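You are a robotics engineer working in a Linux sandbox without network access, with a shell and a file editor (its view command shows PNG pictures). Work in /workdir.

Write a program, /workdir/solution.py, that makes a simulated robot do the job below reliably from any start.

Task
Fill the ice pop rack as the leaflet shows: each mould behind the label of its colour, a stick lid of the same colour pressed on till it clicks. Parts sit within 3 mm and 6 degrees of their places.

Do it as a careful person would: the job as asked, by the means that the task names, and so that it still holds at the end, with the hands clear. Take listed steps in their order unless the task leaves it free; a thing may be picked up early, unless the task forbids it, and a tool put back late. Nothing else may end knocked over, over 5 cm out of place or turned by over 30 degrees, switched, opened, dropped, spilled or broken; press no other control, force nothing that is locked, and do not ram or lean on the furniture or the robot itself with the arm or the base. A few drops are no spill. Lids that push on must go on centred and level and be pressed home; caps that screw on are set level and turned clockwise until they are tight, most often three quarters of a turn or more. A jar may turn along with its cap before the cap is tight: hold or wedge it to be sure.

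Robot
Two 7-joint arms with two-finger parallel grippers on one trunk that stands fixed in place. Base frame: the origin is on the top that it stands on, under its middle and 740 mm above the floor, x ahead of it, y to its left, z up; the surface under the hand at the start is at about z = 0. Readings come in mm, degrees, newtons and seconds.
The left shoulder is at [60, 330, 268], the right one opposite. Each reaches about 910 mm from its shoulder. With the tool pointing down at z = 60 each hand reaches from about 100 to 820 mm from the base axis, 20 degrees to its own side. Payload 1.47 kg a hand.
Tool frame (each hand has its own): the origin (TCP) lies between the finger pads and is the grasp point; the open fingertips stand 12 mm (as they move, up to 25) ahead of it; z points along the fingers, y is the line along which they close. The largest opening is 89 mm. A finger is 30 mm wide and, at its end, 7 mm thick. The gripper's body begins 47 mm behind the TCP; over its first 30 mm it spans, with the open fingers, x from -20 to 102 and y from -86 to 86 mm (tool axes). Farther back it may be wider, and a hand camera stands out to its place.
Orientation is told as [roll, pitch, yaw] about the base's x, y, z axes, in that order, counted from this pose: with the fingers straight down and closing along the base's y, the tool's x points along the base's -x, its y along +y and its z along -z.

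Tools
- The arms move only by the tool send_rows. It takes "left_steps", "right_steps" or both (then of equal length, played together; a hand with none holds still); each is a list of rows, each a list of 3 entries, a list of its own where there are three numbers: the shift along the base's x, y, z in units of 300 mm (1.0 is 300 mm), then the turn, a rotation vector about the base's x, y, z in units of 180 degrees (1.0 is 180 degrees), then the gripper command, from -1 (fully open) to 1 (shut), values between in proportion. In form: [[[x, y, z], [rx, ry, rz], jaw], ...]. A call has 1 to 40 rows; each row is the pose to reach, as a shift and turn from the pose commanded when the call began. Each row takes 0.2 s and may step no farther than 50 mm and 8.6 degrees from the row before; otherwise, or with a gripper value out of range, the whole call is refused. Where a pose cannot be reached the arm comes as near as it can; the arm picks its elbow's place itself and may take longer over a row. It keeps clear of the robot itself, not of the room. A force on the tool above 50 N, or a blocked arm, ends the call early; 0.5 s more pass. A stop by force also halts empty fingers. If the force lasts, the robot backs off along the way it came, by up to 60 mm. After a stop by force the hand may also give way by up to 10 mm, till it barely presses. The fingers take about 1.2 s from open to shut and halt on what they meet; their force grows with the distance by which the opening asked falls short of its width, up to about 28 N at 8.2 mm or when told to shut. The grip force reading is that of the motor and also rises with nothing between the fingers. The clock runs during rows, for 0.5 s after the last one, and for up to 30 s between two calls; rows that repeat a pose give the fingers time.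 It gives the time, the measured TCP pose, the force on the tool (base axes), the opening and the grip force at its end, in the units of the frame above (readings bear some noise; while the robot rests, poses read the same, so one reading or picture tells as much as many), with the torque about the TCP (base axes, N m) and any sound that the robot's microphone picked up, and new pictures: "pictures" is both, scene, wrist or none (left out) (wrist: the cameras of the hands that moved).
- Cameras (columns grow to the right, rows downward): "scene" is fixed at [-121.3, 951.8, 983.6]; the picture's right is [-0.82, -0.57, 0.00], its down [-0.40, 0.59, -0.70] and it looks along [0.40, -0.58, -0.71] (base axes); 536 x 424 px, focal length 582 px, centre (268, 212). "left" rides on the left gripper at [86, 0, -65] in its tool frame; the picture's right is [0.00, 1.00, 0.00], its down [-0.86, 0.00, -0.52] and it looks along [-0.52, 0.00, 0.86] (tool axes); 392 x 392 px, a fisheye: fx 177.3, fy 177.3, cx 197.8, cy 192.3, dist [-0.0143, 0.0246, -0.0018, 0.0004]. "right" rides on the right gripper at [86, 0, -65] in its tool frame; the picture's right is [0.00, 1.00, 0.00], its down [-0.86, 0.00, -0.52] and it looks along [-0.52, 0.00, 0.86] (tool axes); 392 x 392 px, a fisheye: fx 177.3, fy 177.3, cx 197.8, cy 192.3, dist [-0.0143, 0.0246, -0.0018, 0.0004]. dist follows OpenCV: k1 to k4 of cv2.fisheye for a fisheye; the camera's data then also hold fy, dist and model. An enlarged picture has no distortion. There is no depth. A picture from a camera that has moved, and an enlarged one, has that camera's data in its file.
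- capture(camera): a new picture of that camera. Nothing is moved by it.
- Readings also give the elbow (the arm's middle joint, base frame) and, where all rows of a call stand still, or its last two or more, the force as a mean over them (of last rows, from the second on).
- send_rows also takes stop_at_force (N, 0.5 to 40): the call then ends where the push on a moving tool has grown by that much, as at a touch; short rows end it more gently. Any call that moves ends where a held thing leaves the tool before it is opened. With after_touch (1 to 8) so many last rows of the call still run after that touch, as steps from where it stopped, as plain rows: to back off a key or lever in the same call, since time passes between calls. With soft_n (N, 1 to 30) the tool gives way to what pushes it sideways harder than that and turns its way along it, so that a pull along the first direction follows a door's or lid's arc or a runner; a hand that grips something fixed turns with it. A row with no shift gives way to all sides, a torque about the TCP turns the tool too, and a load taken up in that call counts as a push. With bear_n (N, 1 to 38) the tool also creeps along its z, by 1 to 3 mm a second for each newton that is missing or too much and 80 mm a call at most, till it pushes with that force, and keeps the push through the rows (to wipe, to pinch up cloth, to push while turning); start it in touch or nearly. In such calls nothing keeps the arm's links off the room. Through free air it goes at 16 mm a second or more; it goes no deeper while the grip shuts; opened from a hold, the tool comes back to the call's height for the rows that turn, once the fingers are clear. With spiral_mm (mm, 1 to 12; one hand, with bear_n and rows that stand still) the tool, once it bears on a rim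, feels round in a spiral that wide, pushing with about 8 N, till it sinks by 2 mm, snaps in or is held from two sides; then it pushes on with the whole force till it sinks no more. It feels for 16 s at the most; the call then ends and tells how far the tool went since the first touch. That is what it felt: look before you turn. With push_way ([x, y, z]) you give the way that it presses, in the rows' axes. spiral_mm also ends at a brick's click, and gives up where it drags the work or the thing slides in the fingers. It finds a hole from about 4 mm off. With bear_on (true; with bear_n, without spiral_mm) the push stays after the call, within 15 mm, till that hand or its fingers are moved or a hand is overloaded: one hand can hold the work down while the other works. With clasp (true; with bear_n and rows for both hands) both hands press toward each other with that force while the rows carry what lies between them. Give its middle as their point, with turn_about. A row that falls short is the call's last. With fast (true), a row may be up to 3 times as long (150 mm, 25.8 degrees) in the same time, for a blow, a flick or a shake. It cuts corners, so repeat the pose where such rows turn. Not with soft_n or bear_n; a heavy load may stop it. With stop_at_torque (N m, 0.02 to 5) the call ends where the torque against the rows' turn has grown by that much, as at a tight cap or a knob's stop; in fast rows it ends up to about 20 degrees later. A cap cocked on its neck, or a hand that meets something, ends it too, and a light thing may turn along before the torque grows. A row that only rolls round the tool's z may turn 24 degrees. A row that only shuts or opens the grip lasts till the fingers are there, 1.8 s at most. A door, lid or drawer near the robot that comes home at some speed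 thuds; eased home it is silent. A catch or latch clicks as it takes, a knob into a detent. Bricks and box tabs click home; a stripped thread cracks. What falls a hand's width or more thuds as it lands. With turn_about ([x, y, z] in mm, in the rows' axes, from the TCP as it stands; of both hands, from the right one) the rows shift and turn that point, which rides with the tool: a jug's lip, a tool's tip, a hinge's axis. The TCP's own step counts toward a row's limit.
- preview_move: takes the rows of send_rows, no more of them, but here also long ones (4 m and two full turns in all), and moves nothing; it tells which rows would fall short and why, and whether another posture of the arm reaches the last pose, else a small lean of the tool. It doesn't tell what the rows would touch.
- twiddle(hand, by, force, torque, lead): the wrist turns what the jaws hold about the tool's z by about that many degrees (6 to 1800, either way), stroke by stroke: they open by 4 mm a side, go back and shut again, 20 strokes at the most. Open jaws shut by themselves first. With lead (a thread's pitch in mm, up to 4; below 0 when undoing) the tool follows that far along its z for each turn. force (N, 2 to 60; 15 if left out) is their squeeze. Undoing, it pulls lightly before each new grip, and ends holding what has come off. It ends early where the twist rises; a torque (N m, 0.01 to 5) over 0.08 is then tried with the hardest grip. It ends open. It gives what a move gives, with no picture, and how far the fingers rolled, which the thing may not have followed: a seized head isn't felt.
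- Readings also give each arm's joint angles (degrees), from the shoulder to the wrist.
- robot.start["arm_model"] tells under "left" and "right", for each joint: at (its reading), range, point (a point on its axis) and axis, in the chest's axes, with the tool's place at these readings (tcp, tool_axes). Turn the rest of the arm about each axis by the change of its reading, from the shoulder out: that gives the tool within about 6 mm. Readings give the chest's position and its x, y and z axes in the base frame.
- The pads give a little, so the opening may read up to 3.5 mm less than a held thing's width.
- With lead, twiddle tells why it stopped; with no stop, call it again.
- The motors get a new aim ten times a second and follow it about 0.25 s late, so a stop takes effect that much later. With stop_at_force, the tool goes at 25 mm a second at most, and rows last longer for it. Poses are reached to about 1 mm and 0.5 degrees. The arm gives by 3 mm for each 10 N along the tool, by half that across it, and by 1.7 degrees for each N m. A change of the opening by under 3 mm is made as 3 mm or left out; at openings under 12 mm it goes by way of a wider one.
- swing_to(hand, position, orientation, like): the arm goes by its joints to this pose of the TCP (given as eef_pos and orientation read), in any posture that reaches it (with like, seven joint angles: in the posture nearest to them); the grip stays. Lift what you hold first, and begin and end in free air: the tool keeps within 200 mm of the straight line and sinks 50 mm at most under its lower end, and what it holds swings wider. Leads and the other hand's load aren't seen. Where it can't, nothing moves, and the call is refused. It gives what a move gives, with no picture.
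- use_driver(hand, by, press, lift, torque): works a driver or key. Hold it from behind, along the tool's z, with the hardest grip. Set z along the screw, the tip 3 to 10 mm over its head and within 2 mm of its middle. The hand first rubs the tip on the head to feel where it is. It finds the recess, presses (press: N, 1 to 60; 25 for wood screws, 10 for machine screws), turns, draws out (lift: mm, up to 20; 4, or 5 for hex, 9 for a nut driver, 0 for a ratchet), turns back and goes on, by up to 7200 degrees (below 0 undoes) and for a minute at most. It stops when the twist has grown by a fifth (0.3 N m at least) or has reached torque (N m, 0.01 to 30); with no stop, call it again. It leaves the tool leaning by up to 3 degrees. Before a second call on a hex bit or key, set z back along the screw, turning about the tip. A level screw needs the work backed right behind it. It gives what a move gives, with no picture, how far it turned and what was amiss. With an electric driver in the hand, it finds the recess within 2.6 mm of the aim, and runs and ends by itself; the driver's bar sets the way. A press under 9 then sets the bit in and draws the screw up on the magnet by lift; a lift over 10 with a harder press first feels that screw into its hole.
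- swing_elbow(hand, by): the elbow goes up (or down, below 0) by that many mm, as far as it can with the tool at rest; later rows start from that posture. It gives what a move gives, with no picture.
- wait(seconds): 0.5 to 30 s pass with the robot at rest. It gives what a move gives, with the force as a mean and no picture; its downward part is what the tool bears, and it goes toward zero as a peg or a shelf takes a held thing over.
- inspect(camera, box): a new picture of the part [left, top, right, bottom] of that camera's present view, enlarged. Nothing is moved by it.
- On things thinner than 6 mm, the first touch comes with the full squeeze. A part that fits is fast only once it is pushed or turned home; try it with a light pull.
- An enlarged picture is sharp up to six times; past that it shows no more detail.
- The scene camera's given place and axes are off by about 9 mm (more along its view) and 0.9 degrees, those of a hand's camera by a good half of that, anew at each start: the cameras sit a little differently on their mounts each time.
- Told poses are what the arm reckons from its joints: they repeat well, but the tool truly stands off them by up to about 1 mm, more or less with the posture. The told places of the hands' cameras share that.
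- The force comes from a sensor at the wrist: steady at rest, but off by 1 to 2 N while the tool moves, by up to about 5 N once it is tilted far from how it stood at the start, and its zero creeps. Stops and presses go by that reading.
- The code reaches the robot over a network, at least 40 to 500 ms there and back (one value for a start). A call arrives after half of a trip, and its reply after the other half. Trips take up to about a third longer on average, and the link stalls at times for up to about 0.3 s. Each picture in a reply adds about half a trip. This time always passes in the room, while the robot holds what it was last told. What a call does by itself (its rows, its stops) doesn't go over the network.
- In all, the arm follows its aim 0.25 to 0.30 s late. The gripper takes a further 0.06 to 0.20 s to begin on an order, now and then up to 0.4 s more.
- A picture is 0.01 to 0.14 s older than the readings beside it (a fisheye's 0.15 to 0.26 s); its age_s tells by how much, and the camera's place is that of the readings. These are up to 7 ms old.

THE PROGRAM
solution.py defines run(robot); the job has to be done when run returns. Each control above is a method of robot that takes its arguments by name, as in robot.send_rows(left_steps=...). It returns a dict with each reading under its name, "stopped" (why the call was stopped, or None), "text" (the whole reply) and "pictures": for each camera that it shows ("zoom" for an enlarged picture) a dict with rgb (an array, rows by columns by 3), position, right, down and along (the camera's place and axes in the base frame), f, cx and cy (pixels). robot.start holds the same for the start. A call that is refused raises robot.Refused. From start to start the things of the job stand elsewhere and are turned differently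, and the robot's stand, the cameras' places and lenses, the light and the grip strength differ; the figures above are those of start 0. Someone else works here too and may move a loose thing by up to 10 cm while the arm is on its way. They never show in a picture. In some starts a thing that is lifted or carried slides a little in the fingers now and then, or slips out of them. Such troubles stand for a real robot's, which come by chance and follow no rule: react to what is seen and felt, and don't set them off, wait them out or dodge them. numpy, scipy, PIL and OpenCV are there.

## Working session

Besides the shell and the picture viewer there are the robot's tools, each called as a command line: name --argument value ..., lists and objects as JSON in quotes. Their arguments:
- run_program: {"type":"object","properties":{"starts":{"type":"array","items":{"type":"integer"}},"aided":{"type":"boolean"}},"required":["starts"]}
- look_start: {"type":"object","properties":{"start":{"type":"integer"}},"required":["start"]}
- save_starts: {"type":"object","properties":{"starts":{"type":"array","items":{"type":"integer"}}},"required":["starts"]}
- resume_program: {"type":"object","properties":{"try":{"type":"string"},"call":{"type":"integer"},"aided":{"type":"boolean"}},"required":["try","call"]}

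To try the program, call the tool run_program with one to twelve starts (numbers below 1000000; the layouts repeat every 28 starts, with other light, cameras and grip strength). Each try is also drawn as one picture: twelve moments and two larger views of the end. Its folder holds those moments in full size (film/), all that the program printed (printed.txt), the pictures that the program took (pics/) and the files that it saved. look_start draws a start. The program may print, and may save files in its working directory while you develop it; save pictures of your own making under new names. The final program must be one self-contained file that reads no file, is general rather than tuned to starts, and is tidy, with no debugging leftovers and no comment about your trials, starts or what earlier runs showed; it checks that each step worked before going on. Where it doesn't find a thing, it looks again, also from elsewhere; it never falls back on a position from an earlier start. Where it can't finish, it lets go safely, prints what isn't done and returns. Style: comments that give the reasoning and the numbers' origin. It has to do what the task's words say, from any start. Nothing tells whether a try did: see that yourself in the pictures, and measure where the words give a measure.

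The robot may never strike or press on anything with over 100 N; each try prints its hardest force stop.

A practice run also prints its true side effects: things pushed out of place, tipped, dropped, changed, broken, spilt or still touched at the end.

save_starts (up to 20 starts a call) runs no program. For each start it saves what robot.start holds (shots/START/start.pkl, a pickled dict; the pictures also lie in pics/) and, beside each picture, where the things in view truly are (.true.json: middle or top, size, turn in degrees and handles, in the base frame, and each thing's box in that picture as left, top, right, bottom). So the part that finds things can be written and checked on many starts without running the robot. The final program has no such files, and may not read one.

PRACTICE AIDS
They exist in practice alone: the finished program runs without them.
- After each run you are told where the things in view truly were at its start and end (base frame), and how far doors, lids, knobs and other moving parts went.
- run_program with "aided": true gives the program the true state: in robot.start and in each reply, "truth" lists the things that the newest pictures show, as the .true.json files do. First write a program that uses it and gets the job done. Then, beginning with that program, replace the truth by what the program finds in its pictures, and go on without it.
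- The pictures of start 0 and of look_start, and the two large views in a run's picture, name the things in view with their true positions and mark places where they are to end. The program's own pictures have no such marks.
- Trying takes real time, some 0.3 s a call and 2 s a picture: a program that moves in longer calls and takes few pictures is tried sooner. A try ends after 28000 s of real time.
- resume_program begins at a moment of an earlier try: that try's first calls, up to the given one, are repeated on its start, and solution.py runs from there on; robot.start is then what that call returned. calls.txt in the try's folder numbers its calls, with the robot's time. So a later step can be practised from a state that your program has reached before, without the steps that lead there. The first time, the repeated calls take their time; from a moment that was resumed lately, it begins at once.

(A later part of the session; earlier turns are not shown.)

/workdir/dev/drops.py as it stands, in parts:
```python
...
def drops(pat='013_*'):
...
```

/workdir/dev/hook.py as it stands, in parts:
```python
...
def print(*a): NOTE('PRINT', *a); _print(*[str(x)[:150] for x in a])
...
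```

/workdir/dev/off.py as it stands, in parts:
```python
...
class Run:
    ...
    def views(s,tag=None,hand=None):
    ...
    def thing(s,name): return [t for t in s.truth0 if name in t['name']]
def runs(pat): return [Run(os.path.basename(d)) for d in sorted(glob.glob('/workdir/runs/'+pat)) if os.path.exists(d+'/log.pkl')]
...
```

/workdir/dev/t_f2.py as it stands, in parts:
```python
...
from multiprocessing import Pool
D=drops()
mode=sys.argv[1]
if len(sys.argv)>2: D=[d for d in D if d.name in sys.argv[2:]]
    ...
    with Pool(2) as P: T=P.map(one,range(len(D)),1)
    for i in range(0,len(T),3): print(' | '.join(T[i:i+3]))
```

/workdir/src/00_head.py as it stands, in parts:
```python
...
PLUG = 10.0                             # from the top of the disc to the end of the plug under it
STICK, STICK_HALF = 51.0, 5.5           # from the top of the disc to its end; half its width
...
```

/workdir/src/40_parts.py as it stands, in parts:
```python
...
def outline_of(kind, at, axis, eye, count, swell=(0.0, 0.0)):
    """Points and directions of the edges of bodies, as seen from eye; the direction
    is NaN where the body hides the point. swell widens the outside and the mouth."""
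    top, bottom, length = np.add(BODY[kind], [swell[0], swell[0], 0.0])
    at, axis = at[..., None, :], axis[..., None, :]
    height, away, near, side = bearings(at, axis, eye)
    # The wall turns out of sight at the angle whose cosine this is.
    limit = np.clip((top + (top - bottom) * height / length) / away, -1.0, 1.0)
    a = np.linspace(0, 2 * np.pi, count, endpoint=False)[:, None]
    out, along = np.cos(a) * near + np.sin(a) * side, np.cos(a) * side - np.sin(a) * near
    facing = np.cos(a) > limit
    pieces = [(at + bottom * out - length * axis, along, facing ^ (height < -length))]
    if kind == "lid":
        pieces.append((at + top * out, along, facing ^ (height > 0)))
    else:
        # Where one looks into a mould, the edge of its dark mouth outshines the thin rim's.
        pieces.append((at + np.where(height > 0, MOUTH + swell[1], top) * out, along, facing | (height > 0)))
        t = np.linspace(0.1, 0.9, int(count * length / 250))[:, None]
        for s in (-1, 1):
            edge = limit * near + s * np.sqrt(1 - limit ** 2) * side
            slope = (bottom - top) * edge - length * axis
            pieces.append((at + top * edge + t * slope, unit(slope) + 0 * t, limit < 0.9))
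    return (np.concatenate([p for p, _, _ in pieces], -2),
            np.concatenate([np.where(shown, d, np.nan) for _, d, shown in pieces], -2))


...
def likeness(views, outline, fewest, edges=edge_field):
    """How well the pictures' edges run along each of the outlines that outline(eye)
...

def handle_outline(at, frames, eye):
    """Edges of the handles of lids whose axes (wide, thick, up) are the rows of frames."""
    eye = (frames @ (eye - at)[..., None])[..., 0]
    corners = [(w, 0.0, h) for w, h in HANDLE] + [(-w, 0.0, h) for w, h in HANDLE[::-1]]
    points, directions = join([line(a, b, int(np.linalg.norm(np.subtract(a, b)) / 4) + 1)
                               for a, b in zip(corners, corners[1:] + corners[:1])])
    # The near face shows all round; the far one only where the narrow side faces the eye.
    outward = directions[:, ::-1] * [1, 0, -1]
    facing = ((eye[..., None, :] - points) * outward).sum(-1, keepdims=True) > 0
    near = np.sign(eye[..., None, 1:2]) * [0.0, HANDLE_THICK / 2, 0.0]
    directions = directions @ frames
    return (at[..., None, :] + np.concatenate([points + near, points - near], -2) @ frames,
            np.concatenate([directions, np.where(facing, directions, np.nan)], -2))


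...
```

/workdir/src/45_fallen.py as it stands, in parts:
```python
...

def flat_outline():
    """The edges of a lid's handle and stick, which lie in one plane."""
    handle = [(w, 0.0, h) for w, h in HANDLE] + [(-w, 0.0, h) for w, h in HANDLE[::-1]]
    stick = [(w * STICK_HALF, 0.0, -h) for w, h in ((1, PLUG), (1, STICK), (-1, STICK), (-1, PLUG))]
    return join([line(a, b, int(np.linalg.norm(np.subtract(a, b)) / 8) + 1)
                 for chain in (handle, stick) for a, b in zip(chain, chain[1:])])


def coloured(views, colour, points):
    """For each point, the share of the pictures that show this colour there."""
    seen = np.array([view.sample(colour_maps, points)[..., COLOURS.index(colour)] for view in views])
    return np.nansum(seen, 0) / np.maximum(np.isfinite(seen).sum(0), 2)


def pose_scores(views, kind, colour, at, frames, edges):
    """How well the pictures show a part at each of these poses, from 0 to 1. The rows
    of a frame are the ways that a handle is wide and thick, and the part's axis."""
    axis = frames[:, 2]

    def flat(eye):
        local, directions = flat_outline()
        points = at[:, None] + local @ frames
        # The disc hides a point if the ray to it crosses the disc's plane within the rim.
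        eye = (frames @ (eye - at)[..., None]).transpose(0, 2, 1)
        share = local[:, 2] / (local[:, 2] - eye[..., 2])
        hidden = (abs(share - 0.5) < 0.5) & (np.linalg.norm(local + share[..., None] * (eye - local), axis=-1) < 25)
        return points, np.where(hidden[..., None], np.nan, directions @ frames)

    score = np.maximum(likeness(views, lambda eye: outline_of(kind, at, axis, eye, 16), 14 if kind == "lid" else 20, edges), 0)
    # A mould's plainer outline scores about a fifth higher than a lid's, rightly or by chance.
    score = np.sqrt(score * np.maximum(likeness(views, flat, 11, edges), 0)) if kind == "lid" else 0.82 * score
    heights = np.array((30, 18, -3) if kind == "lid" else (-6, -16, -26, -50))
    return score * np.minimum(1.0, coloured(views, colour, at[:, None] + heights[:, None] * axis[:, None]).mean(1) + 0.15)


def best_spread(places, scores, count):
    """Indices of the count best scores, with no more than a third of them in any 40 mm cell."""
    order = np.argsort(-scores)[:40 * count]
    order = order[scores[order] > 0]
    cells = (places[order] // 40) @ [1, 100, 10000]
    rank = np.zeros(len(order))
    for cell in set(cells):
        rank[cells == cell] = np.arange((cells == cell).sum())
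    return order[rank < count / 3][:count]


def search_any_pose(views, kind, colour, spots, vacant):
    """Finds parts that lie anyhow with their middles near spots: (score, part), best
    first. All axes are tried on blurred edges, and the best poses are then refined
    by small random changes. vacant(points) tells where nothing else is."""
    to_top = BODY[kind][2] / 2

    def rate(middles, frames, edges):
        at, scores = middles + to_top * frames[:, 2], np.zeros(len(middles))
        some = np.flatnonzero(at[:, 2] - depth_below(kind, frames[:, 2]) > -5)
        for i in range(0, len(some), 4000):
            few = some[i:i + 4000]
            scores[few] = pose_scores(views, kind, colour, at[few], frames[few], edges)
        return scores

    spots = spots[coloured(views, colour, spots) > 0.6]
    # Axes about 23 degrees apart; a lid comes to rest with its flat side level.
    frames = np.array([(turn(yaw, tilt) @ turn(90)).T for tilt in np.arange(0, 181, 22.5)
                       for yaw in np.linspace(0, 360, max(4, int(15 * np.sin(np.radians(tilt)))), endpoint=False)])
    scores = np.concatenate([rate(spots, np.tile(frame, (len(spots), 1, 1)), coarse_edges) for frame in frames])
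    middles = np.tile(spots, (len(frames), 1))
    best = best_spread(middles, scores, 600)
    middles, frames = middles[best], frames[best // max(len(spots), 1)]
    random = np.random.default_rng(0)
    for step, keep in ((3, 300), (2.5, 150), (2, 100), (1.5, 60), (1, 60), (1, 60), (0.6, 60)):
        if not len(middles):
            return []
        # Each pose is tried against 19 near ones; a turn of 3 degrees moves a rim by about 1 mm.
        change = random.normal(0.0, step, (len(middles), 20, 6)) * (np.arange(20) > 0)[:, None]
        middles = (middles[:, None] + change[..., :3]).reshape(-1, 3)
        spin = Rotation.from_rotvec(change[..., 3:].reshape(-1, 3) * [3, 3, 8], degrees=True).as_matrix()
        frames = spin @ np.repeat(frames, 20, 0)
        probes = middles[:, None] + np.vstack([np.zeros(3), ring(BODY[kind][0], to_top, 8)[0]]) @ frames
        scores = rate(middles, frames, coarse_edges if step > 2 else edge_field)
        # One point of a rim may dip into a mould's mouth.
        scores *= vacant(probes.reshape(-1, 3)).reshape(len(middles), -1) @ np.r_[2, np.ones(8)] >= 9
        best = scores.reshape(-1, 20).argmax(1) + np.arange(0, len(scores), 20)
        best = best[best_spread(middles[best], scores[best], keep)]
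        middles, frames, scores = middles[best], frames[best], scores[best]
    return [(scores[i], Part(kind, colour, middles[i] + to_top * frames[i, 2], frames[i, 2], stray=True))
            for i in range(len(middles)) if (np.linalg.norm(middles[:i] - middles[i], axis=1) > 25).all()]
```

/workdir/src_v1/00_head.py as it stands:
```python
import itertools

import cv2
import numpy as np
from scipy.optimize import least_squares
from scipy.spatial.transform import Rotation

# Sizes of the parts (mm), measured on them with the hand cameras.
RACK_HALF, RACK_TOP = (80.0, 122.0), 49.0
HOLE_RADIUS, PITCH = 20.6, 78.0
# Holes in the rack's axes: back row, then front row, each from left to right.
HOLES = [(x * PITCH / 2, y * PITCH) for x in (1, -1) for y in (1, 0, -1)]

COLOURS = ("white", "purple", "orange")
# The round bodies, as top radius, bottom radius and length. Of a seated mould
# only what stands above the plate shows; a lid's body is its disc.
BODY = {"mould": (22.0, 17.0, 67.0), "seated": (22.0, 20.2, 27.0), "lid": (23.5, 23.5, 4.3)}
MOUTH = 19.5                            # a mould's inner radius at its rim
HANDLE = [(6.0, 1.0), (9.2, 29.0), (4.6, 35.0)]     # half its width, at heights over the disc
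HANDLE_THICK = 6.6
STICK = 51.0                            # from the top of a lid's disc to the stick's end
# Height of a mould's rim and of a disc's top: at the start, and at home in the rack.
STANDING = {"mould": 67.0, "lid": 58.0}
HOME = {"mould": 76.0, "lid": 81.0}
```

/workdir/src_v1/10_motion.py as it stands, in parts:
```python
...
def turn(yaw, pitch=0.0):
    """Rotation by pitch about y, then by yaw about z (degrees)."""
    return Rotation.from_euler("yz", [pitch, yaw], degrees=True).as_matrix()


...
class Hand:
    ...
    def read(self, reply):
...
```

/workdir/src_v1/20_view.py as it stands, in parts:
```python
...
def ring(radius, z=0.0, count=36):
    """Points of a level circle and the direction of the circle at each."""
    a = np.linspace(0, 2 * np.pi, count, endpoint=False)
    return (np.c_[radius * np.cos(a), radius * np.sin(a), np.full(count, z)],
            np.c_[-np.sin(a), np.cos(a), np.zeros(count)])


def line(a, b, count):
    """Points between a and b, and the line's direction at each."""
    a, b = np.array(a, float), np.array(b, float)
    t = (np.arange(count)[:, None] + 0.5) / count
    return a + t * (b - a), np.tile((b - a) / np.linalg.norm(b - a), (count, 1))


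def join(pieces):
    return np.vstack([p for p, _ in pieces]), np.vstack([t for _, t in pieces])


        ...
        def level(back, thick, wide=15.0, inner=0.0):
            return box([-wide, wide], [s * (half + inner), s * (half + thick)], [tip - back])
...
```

View /workdir/dev/v.png

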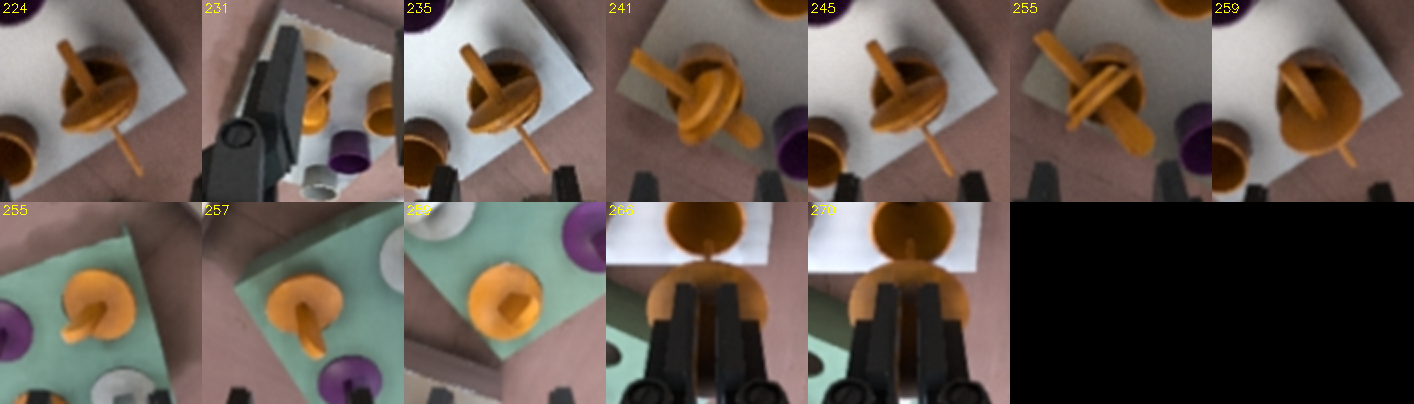

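```bash
cd /workdir && python3 - <<'E'
s=open('src/45_fallen.py').read()
a=s.index('def flat_outline');b=s.index('def coloured')
s=s[:a]+'''def lid_ends(at, frames, eye):
    """The edges of the handles, plugs and sticks of lids, as far as they show."""
    stick = [(w * STICK_HALF, 0.0, -h) for w, h in ((1, PLUG[1]), (1, STICK), (-1, STICK), (-1, PLUG[1]))]
    local, along = join([line(a, b, count) for a, b, count in zip(stick, stick[1:], (6, 2, 6))] + [ring(PLUG[0], -PLUG[1], 10)])
    points, directions = (np.concatenate(pair, 1) for pair in zip(
        handle_outline(at, frames, eye, 9.0), (at[:, None] + local @ frames, along @ frames)))
    # The disc hides a point if the ray to it crosses the disc's plane within the rim.
    axis, out = frames[:, None, 2], points - at[:, None]
    height = (out * axis).sum(-1, keepdims=True)
    share = height / (height - ((eye - at)[:, None] * axis).sum(-1, keepdims=True))
    hidden = (abs(share - 0.5) < 0.5) & (np.linalg.norm(out + share * (eye - points), axis=-1, keepdims=True) < 25)
    # An end that points steeply down is in a hole.
    return points, np.where(hidden | (np.sign(height) * axis[..., 2:] < -0.85), np.nan, directions)


'''+s[b:]
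a=s.index('    def flat(eye):');b=s.index('    score = np.maximum(likeness')
s=s[:a].rstrip('\n')+'\n'+s[b:]
s=s.replace('''    # A mould's plainer outline scores about a fifth higher than a lid's, rightly or by chance.
    score = np.sqrt(score * np.maximum(likeness(views, flat, 11, edges), 0)) if kind == "lid" else 0.82 * score
''','''    if kind == "lid":
        score = np.sqrt(score * np.maximum(likeness(views, lambda eye: lid_ends(at, frames, eye), 14, edges), 0))
    else:
        score *= 0.82               # its plainer outline scores that much higher, rightly or by chance
''')
a=s.index('def best_spread');b=s.index('def search_any_pose')
s=s[:a]+'''def best_spread(middles, frames, scores, count):
    """Indices of count good scores that are spread out: a third of them at most
    lie in any one 40 mm cell, and a fifteenth also have much the same axis."""
    order = np.argsort(-scores)[:60 * count]
    order = order[scores[order] > 0]
    for way, most in ((1.5, count / 15), (0.0, count / 3)):
        cells = np.c_[middles[order] // 40, np.round(way * frames[order, 2])] @ 30.0 ** np.arange(6)
        rank = np.zeros(len(order))
        for cell in set(cells):
            rank[cells == cell] = np.arange((cells == cell).sum())
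        order = order[rank < most]
    return order[:count]


'''+s[b:]
s=s.replace('''    # Axes about 23 degrees apart; a lid comes to rest with its flat side level.
    frames = np.array([(turn(yaw, tilt) @ turn(90)).T for tilt in np.arange(0, 181, 22.5)
''','''    # Axes about 23 degrees apart, and a lid with its flat side level or upright.
    frames = np.array([(turn(yaw, tilt) @ turn(roll)).T for roll in ((0, 90) if kind == "lid" else (0,))
                       for tilt in np.arange(0, 181, 22.5)
''')
s=s.replace('''    middles = np.tile(spots, (len(frames), 1))
    best = best_spread(middles, scores, 600)
    middles, frames = middles[best], frames[best // max(len(spots), 1)]
''','''    middles, frames = np.tile(spots, (len(frames), 1)), np.repeat(frames, len(spots), 0)
    best = best_spread(middles, frames, scores, 600)
    middles, frames = middles[best], frames[best]
''').replace("best_spread(middles[best], scores[best], keep)","best_spread(middles[best], frames[best], scores[best], keep)")
s=s.replace("((3, 300), (2.5, 150), (2, 100), (1.5, 60), (1, 60), (1, 60), (0.6, 60))","((3, 400), (2.5, 300), (2, 200), (1.5, 150), (1.5, 90), (1, 60), (1, 45), (0.6, 45), (0.4, 45))")
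open('src/45_fallen.py','w').write(s)
s=open('src/40_parts.py').read()
s=s.replace('def handle_outline(at, frames, eye):','def handle_outline(at, frames, eye, spacing=4.0):').replace('np.subtract(a, b)) / 4) + 1)','np.subtract(a, b)) / spacing) + 1)')
open('src/40_parts.py','w').write(s)
s=open('src/00_head.py').read()
import re
s=re.sub(r'PLUG = .*',"PLUG = (18.0, 10.0)                     # its radius, and its end's depth under the top of the disc",s)
open('src/00_head.py','w').write(s)
s=open('dev/drops.py').read()
s+='''
def measured(pat):
    import re
    out=[]
    for R in runs(pat):
        AV=R.views();seen=[]
        for l in open(f'/workdir/runs/{R.d}/notes.txt'):
            m=re.match(r'#(\\d+) measured the (\\w+) (\\w+) \\[(.*?)\\]',l)
            if not m: continue
            i=int(m[1]);at=np.array(m[4].split(),float);V=[v for v in AV if 'look_round' in v.st and i-6<v.i<=i]
            T={}
            for v in V:
                for t in v.truth: T.setdefault((t['name'],tuple(np.round(np.array(t['centre'])/8))),t)
            C=[t for t in T.values() if m[2] in t['name'] and m[3] in t['name'] and np.linalg.norm(t['centre']-at)<50]
            if not C: continue
            t=min(C,key=lambda t:np.linalg.norm(t['centre']-at));c=np.array(t['centre'])
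            if any(np.linalg.norm(c-s)<3 for s in seen): continue
            seen.append(c);rk=R.thing('rack')[0]['centre']
            out.append(types.SimpleNamespace(R=R,name=f'{R.d[9:]}#{i}',kind=m[3],colour=m[2],c=c,tilt=t['tilt'],V=V,S=[],rack=np.array([rk[0],rk[1],0.]),truth=list(T.values())))
    return out
'''
open('dev/drops.py','w').write(s)
s=open('dev/t_f2.py').read()
s=s.replace("D=drops()\n","D=[d for d in (drops()+measured('015_*') if not os.environ.get('PAT') else measured(os.environ['PAT'])) if d.kind in os.environ.get('K','lid')]\n").replace("range(0,len(T),3): print(' | '.join(T[i:i+3]))","range(0,len(T),4): print('|'.join(T[i:i+4]))")
open('dev/t_f2.py','w').write(s)
E
cd dev; export OMP_NUM_THREADS=1 OPENBLAS_NUM_THREADS=1; time timeout 570 python3 t_f2.py c
```

```text
14#141 lo z24 t113: #0 0.51 e1.9 dt3 f0.35 8s|14#162 lp z69 t67: #1 0.56 e1.4 dt1 f0.57 12s|14#183 lw z20 t67: #0 0.75 e1.1 dt4 f0.00 5s|14#225 lp z93 t0: #0 0.66 e1.1 dt1 f0.45 12s
15#175 lp z55 t15: #0 0.70 e2.3 dt3 f0.00 4s|15#197 lw z20 t67: #0 0.60 e0.7 dt0 f0.24 5s|15#218 lo z37 t142: #0 0.47 e2.0 dt3 f0.00 5s|16#144 lo z24 t117: #0 0.68 e0.6 dt1 f0.00 3s
16#166 lp z24 t117: #0 0.54 e0.5 dt4 f0.00 6s|16#187 lw z20 t67: #0 0.64 e1.9 dt1 f0.12 4s|16#210 lo z28 t126: #0 0.61 e2.1 dt-1 f0.25 6s|16#256 lw z57 t180: #0 0.50 e0.6 dt-3 f0.31 20s
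18#147 lo z24 t115: #0 0.71 e1.2 dt2 f0.00 5s|18#170 lp z87 t68: #0 0.55 e1.7 dt2 f0.00 8s|18#191 lw z20 t69: #0 0.72 e0.6 dt1 f0.00 4s|18#212 lo z24 t116: MISSED f0.00 3s
19#144 lo z37 t142: #0 0.60 e1.4 dt-0 f0.25 6s|19#165 lp z24 t117: #0 0.69 e2.2 dt0 f0.00 3s|19#187 lw z24 t117: #0 0.63 e1.0 dt-2 f0.24 6s|20#140 lo z57 t95: #0 0.66 e1.0 dt-0 f0.27 7s
20#183 lw z88 t89: #0 0.53 e2.3 dt-2 f0.32 14s|20#204 lo z73 t117: #0 0.50 e0.9 dt-1 f0.00 7s|20#225 lp z74 t67: #0 0.64 e1.9 dt3 f0.00 4s|21#140 lo z24 t118: #0 0.56 e0.6 dt4 f0.00 6s
21#161 lp z56 t18: #0 0.70 e1.2 dt2 f0.00 5s|21#245 lw z57 t87: #0 0.43 e2.6 dt-0 f0.27 20s|22#144 lo z102 t0: #0 0.68 e1.7 dt2 f0.00 4s|22#189 lw z33 t124: #0 0.59 e1.9 dt0 f0.32 12s
22#212 lo z62 t95: #0 0.55 e1.7 dt-4 f0.41 6s|23#325 lo z56 t22: #0 0.75 e0.8 dt2 f0.00 7s|23#363 lo z21 t70: #0 0.60 e1.2 dt-0 f0.00 4s|23#380 lo z21 t70: #0 0.59 e1.0 dt-1 f0.00 5s
23#400 lo z75 t0: #0 0.70 e1.2 dt2 f0.00 7s|23#446 lp z51 t0: #0 0.55 e2.7 dt1 f0.00 7s|23#614 lw z75 t0: #0 0.56 e1.4 dt3 f0.27 19s|24#212 lo z89 t97: #0 0.52 e3.3 dt0 f0.00 7s
24#259 lo z88 t69: MISSED f0.00 7s|24#292 lo z75 t0: #0 0.71 e1.0 dt2 f0.00 6s|24#349 lp z20 t69: #0 0.55 e0.7 dt0 f0.00 4s|24#374 lp z20 t69: #0 0.55 e1.4 dt0 f0.00 5s
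24#395 lp z75 t0: #0 0.72 e1.2 dt1 f0.00 7s|24#514 lw z56 t14: #0 0.65 e1.5 dt1 f0.00 7s|25#252 lo z56 t21: #0 0.72 e0.5 dt-0 f0.00 6s|25#295 lo z51 t0: #0 0.69 e1.9 dt3 f0.00 6s
25#362 lw z73 t117: #0 0.51 e2.0 dt-3 f0.43 19s|25#404 lw z20 t67: #0 0.63 e1.2 dt1 f0.00 4s|25#424 lw z75 t0: #0 0.57 e1.6 dt1 f0.35 18s|25#470 lo z20 t67: #0 0.62 e0.8 dt-1 f0.00 4s
25#499 lo z75 t0: #0 0.69 e1.7 dt3 f0.00 7s
real	3m11.265s
user	6m3.573s
sys	0m4.789s
```

```bash
cd /workdir && ls -la . src dev && wc -l src/*.py && cat src/00_head.py src/10_motion.py
```

```text
.:
total 120
drwxr-xr-x 10 agent agent  4096 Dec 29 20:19 .
drwxr-xr-x 22 root  root   4096 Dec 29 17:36 ..
drwxr-xr-x  2 agent agent  4096 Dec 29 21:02 __pycache__
drwxr-xr-x  2 agent agent  4096 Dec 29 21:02 dev
drwxr-xr-x  2 agent agent  4096 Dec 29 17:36 pics
drwxr-xr-x 42 agent agent  4096 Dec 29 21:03 runs
drwxr-xr-x 30 agent agent  4096 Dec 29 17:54 shots
-rw-r--r--  1 agent agent 78224 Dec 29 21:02 solution.py
drwxr-xr-x  2 agent agent  4096 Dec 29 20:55 src
drwxr-xr-x  2 agent agent  4096 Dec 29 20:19 src_v1
drwxr-xr-x  3 agent agent  4096 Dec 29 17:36 start0

dev:
total 21780
drwxr-xr-x  2 agent agent    4096 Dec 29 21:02 .
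drwxr-xr-x 10 agent agent    4096 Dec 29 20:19 ..
-rw-r--r--  1 agent agent    1729 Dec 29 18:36 base.py
-rw-r--r--  1 agent agent    1060 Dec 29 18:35 cam0.py
-rw-r--r--  1 agent agent    1570 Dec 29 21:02 drop.py
-rw-r--r--  1 agent agent    3198 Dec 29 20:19 drop0.py
-rw-r--r--  1 agent agent    2439 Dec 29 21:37 drops.py
-rw-r--r--  1 agent agent    2625 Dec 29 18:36 fit0.py
-rw-r--r--  1 agent agent    1236 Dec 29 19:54 hook.py
-rw-r--r--  1 agent agent     895 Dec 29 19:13 lg.py
-rw-r--r--  1 agent agent 2996101 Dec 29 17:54 m0.png
-rw-r--r--  1 agent agent 3003325 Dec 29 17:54 m12.png
-rw-r--r--  1 agent agent 2995272 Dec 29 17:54 m16.png
-rw-r--r--  1 agent agent 2868414 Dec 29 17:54 m20.png
-rw-r--r--  1 agent agent 2915032 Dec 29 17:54 m24.png
-rw-r--r--  1 agent agent 3013102 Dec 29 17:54 m4.png
-rw-r--r--  1 agent agent 2858966 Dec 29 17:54 m8.png
-rwxr-xr-x  1 agent agent     120 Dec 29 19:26 mk.sh
-rw-r--r--  1 agent agent     548 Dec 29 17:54 mont.py
-rw-r--r--  1 agent agent    2163 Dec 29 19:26 off.py
-rw-r--r--  1 agent agent     450 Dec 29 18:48 pp.py
-rw-r--r--  1 agent agent    1009 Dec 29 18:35 show.py
-rw-r--r--  1 agent agent    5398 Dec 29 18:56 skel.py
-rw-r--r--  1 agent agent    1269 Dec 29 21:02 sum.py
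-rw-r--r--  1 agent agent     900 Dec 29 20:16 t_b.py
-rw-r--r--  1 agent agent     340 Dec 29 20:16 t_c2.py
-rw-r--r--  1 agent agent     710 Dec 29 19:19 t_cal.py
-rw-r--r--  1 agent agent    1591 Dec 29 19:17 t_col.py
-rw-r--r--  1 agent agent    1733 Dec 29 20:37 t_f.py
-rw-r--r--  1 agent agent    1885 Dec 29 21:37 t_f2.py
-rw-r--r--  1 agent agent     851 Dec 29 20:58 t_f3.py
-rw-r--r--  1 agent agent     632 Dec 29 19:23 t_g.py
-rw-r--r--  1 agent agent     789 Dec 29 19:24 t_h.py
-rw-r--r--  1 agent agent    1332 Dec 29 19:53 t_k.py
-rw-r--r--  1 agent agent     278 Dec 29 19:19 t_m.py
-rw-r--r--  1 agent agent     702 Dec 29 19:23 t_o.py
-rw-r--r--  1 agent agent    1490 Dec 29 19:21 t_p.py
-rw-r--r--  1 agent agent     317 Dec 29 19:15 t_s.py
-rw-r--r--  1 agent agent     913 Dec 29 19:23 t_y.py
-rw-r--r--  1 agent agent     905 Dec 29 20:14 tr.py
-rw-r--r--  1 agent agent  485355 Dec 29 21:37 v.png
-rw-r--r--  1 agent agent 1010326 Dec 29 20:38 v1.png

src:
total 108
drwxr-xr-x  2 agent agent  4096 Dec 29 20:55 .
drwxr-xr-x 10 agent agent  4096 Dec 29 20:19 ..
-rw-r--r--  1 agent agent  1256 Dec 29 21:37 00_head.py
-rw-r--r--  1 agent agent  8241 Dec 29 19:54 10_motion.py
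-rw-r--r--  1 agent agent  8847 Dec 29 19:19 20_view.py
-rw-r--r--  1 agent agent  4194 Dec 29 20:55 30_rack.py
-rw-r--r--  1 agent agent  8749 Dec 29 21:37 40_parts.py
-rw-r--r--  1 agent agent  5857 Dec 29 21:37 45_fallen.py
-rw-r--r--  1 agent agent 13655 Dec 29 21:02 48_scene.py
-rw-r--r--  1 agent agent 25127 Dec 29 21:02 50_job.py
   25 src/00_head.py
  177 src/10_motion.py
  176 src/20_view.py
   78 src/30_rack.py
  170 src/40_parts.py
   96 src/45_fallen.py
  223 src/48_scene.py
  488 src/50_job.py
 1433 total
import itertools

import cv2
import numpy as np
from scipy.optimize import least_squares
from scipy.spatial.transform import Rotation

# Sizes of the parts (mm), measured on them with the hand cameras.
RACK_HALF, RACK_TOP = (80.0, 122.0), 49.0
HOLE_RADIUS, PITCH = 20.6, 78.0
# Holes in the rack's axes: back row, then front row, each from left to right.
HOLES = [(x * PITCH / 2, y * PITCH) for x in (1, -1) for y in (1, 0, -1)]

COLOURS = ("white", "purple", "orange")
# The round bodies, as top radius, bottom radius and length. Of a seated mould
# only what stands above the plate shows; a lid's body is its disc.
BODY = {"mould": (22.0, 17.0, 67.0), "seated": (22.0, 20.2, 27.0), "lid": (23.5, 23.5, 4.3)}
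MOUTH = 19.5                            # a mould's inner radius at its rim
HANDLE = [(6.0, 1.0), (9.2, 29.0), (4.6, 35.0)]     # half its width, at heights over the disc
HANDLE_THICK = 6.6
PLUG = (18.0, 10.0)                     # its radius, and its end's depth under the top of the disc
STICK, STICK_HALF = 51.0, 5.5           # from the top of the disc to its end; half its width
# Height of a mould's rim and of a disc's top: at the start, and at home in the rack.
STANDING = {"mould": 67.0, "lid": 58.0}
HOME = {"mould": 76.0, "lid": 81.0}
# ---------------------------------------------------------------- the hands

DOWN = np.diag([-1.0, 1.0, -1.0])       # tool axes at orientation [0, 0, 0]
UP = np.array([0.0, 0.0, 1.0])
OPEN = 89.0                             # largest opening
SHOULDER_HEIGHT = 268.0


def turn(yaw, pitch=0.0):
    """Rotation by pitch about y, then by yaw about z (degrees)."""
    return Rotation.from_euler("yz", [pitch, yaw], degrees=True).as_matrix()


def pose(point, yaw, lean=0.0):
    """A hand pose: x, y, z, yaw, lean. The fingers always close along a level
    line; lean tips the tool about that line, and above 0 it lifts the camera."""
    return np.array([*point, yaw, lean], float)


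def axes_of(p):
    return turn(p[3], p[4]) @ DOWN


def shifted(p, by):
    return pose(p[:3] + by, p[3], p[4])


def raised(p, z):
    return pose([p[0], p[1], z], p[3], p[4])


def wrap(angle, period=360.0):
    return (angle + period / 2) % period - period / 2


def fingertip(gap):
    """How far the fingertips stand ahead of the TCP. The fingers swing on
    55 mm links, which gives the stated 12 mm when open and 25 mm at most."""
    return np.sqrt(55.0 ** 2 - (gap / 2 - 9.0) ** 2) - 30.0


class Hand:
    """One arm with its gripper and camera."""

    def __init__(self, robot, name):
        self.robot, self.name = robot, name
        self.side = 1 if name == "left" else -1
        self.shoulder = np.array(robot.start["arm_model"][name]["point"][0][:2])
        self.mount = np.zeros(6)        # correction to the camera's stated mount
        self.white = np.zeros(3)        # logarithm of the colour that its camera gives to grey
        self.asked_gap = OPEN
        self.heard = ""
        self.aim = np.zeros(5)
        self.read(robot.start)
        # The yaw is counted on through full turns so that the wrist is never
        # sent across its stop: the last joint is at 0 with the camera pointing
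        # away from the shoulder, and turns with the yaw (mirrored on the right).
        self.aim[3] = self.easy_yaw(self.tcp) + self.side * robot.start[name + "_joint angles"][6]
        self.aim = self.measured()
        shot = robot.start["pictures"][name]
        self.camera_at = (np.array(shot["position"]) - self.tcp) @ self.axes
        stated = self.axes.T @ np.array([shot["right"], shot["down"], shot["along"]]).T
        self.camera_axes = Rotation.from_matrix(stated).as_matrix()

    def read(self, reply):
        self.tcp = np.array(reply[self.name + "_eef_pos"], float)
        self.angles = reply[self.name + "_orientation"]
        self.axes = Rotation.from_euler("xyz", self.angles, degrees=True).as_matrix() @ DOWN
        self.force = np.array(reply.get(self.name + "_mean force") or reply[self.name + "_wrist_force"], float)
        self.gap = reply[self.name + "_finger_gap"]
        self.elbow = np.array(reply[self.name + "_elbow"], float)
        self.heard += reply.get("heard") or ""

    def measured(self):
        return pose(self.tcp, self.aim[3] + wrap(self.angles[2] - self.aim[3]), self.angles[1])

    def easy_yaw(self, point):
        """The yaw at which the wrist is in the middle of its range at this point."""
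        dx, dy = point[:2] - self.shoulder
        return np.degrees(np.arctan2(dy, dx)) + 180.0 * self.side

    def cramped(self, p):
        """By how much the wrist would be too near the shoulder for the arm's usual
        posture. It lies 247 mm behind the TCP and 76 mm off the tool's axis, and
        the folded elbow keeps it 140 mm away (from the arm's model; 10 mm spare)."""
        along = axes_of(p)[:, 2]
        gap = np.r_[self.shoulder, SHOULDER_HEIGHT] - (p[:3] - 247.0 * along)
        ahead = gap @ along
        return max(0.0, 150.0 - np.hypot(ahead, max(np.linalg.norm(gap - ahead * along) - 76.0, 0.0)))

    def route(self, goal, height):
        """Up to height, across and down to goal, keeping the hand 190 mm (its own
        width and the column's) from the axis of its shoulder on the way across."""
        start, end = raised(self.aim, max(self.aim[2], height)), raised(goal, max(goal[2], height))
        across = np.linspace(start, end, 5)
        out = across[:, :2] - self.shoulder
        radius = np.linalg.norm(out, axis=1, keepdims=True)
        if radius.min() > 190.0 or np.linalg.norm((end - start) / [30, 30, 300, 30, 30]) < 1.0:
            return [start, end, goal]
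        across[:, :2] = self.shoulder + out * np.maximum(1.0, 190.0 / radius)
        return [start, *across, end, goal]

    def _row(self, p):
        spin = Rotation.from_matrix(axes_of(p) @ axes_of(self.aim).T).as_rotvec()
        if abs(p[3] - self.aim[3]) > 90 and spin[2] * (p[3] - self.aim[3]) < 0:
            spin *= 1 - 2 * np.pi / np.linalg.norm(spin)        # the long way round
        jaw = 1.0 - 2.0 * min(self.asked_gap, OPEN) / OPEN
        return [((p[:3] - self.aim[:3]) / 300.0).tolist(), (spin / np.pi).tolist(), jaw]

    def reaches(self, path):
        """Whether the arm could follow this path from where it stands."""
        rows, last = [], self.aim
        for p in path:
            parts = int(abs(p[3] - last[3]) // 80) + 1      # keeps the sense of a long turn
            rows += [self._row(last + (p - last) * (i + 1) / parts) for i in range(parts)]
            last = p
        try:
            return "fall short" not in self.robot.preview_move(**{self.name + "_steps": rows})["text"]
        except self.robot.Refused:
            return False

    def move(self, path, gap=None, step=36.0, guard=None, rest=0, look=False, pressing=False):
        """Goes through the poses of path at up to step mm a row. Returns why it
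        was stopped, or None. With look, self.view is a picture from the end pose."""
        if gap is not None:
            self.asked_gap = gap
        points, last = [], self.aim
        for p in path:
            length = max(np.linalg.norm(p[:3] - last[:3]) / step, np.linalg.norm(p[3:] - last[3:]) / 8.0)
            if length < 1e-3 and len(path) > 1:
                continue
            ease = 0.0 if guard or pressing else 0.5        # gentle starts and stops for what is held
            t = np.linspace(0.0, 1.0, max(1, int(np.ceil(length * (1 + ease)))) + 1)[1:]
            points += [last + (p - last) * s for s in t - ease * np.sin(2 * np.pi * t) / (2 * np.pi)]
            last = p
        # A picture is up to 0.26 s old and the arm 0.3 s late: stand still for it.
        points += [last] * max(rest, 1 if look or not points else 0)
        while points:
            # A call takes 40 rows, and a rotation vector less than half a turn.
            count = next((i for i, p in enumerate(points[:40]) if abs(p[3] - self.aim[3]) > 160), 40)
            now, points = points[:count], points[count:]
            options = {self.name + "_steps": [self._row(p) for p in now]}
            if guard:
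                options["stop_at_force"] = guard
            if look and not points:
                options["pictures"] = "wrist"
            reply = self.robot.send_rows(**options)
            self.aim = now[-1]
            self.read(reply)
            if reply["stopped"]:
                self.aim = self.measured()
                return reply["stopped"]
        if not pressing:
            # Rows count from the commanded pose; taking over the measured one in
            # free air keeps small errors from adding up.
            missed = np.linalg.norm(self.tcp - self.aim[:3])
            self.aim = self.measured()
            if missed > 8.0:
                return "fell short"
        if look:
            self.view = self.picture(reply["pictures"].get(self.name))
        return None

    def grip(self, gap, pressing=False):
        return self.move([self.aim], gap=gap, pressing=pressing)

    def lift_elbow(self):
        """Work far across leaves the elbow swung aside; near the shoulder it has to be up."""
        try:
            self.read(self.robot.swing_elbow(hand=self.name, by=200))
            self.aim = self.measured()
        except self.robot.Refused:
            pass                        # it is up already

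    def picture(self, shot=None):
        shot = shot or self.robot.capture(camera=self.name)["pictures"][self.name]
        return View(shot, self)
```

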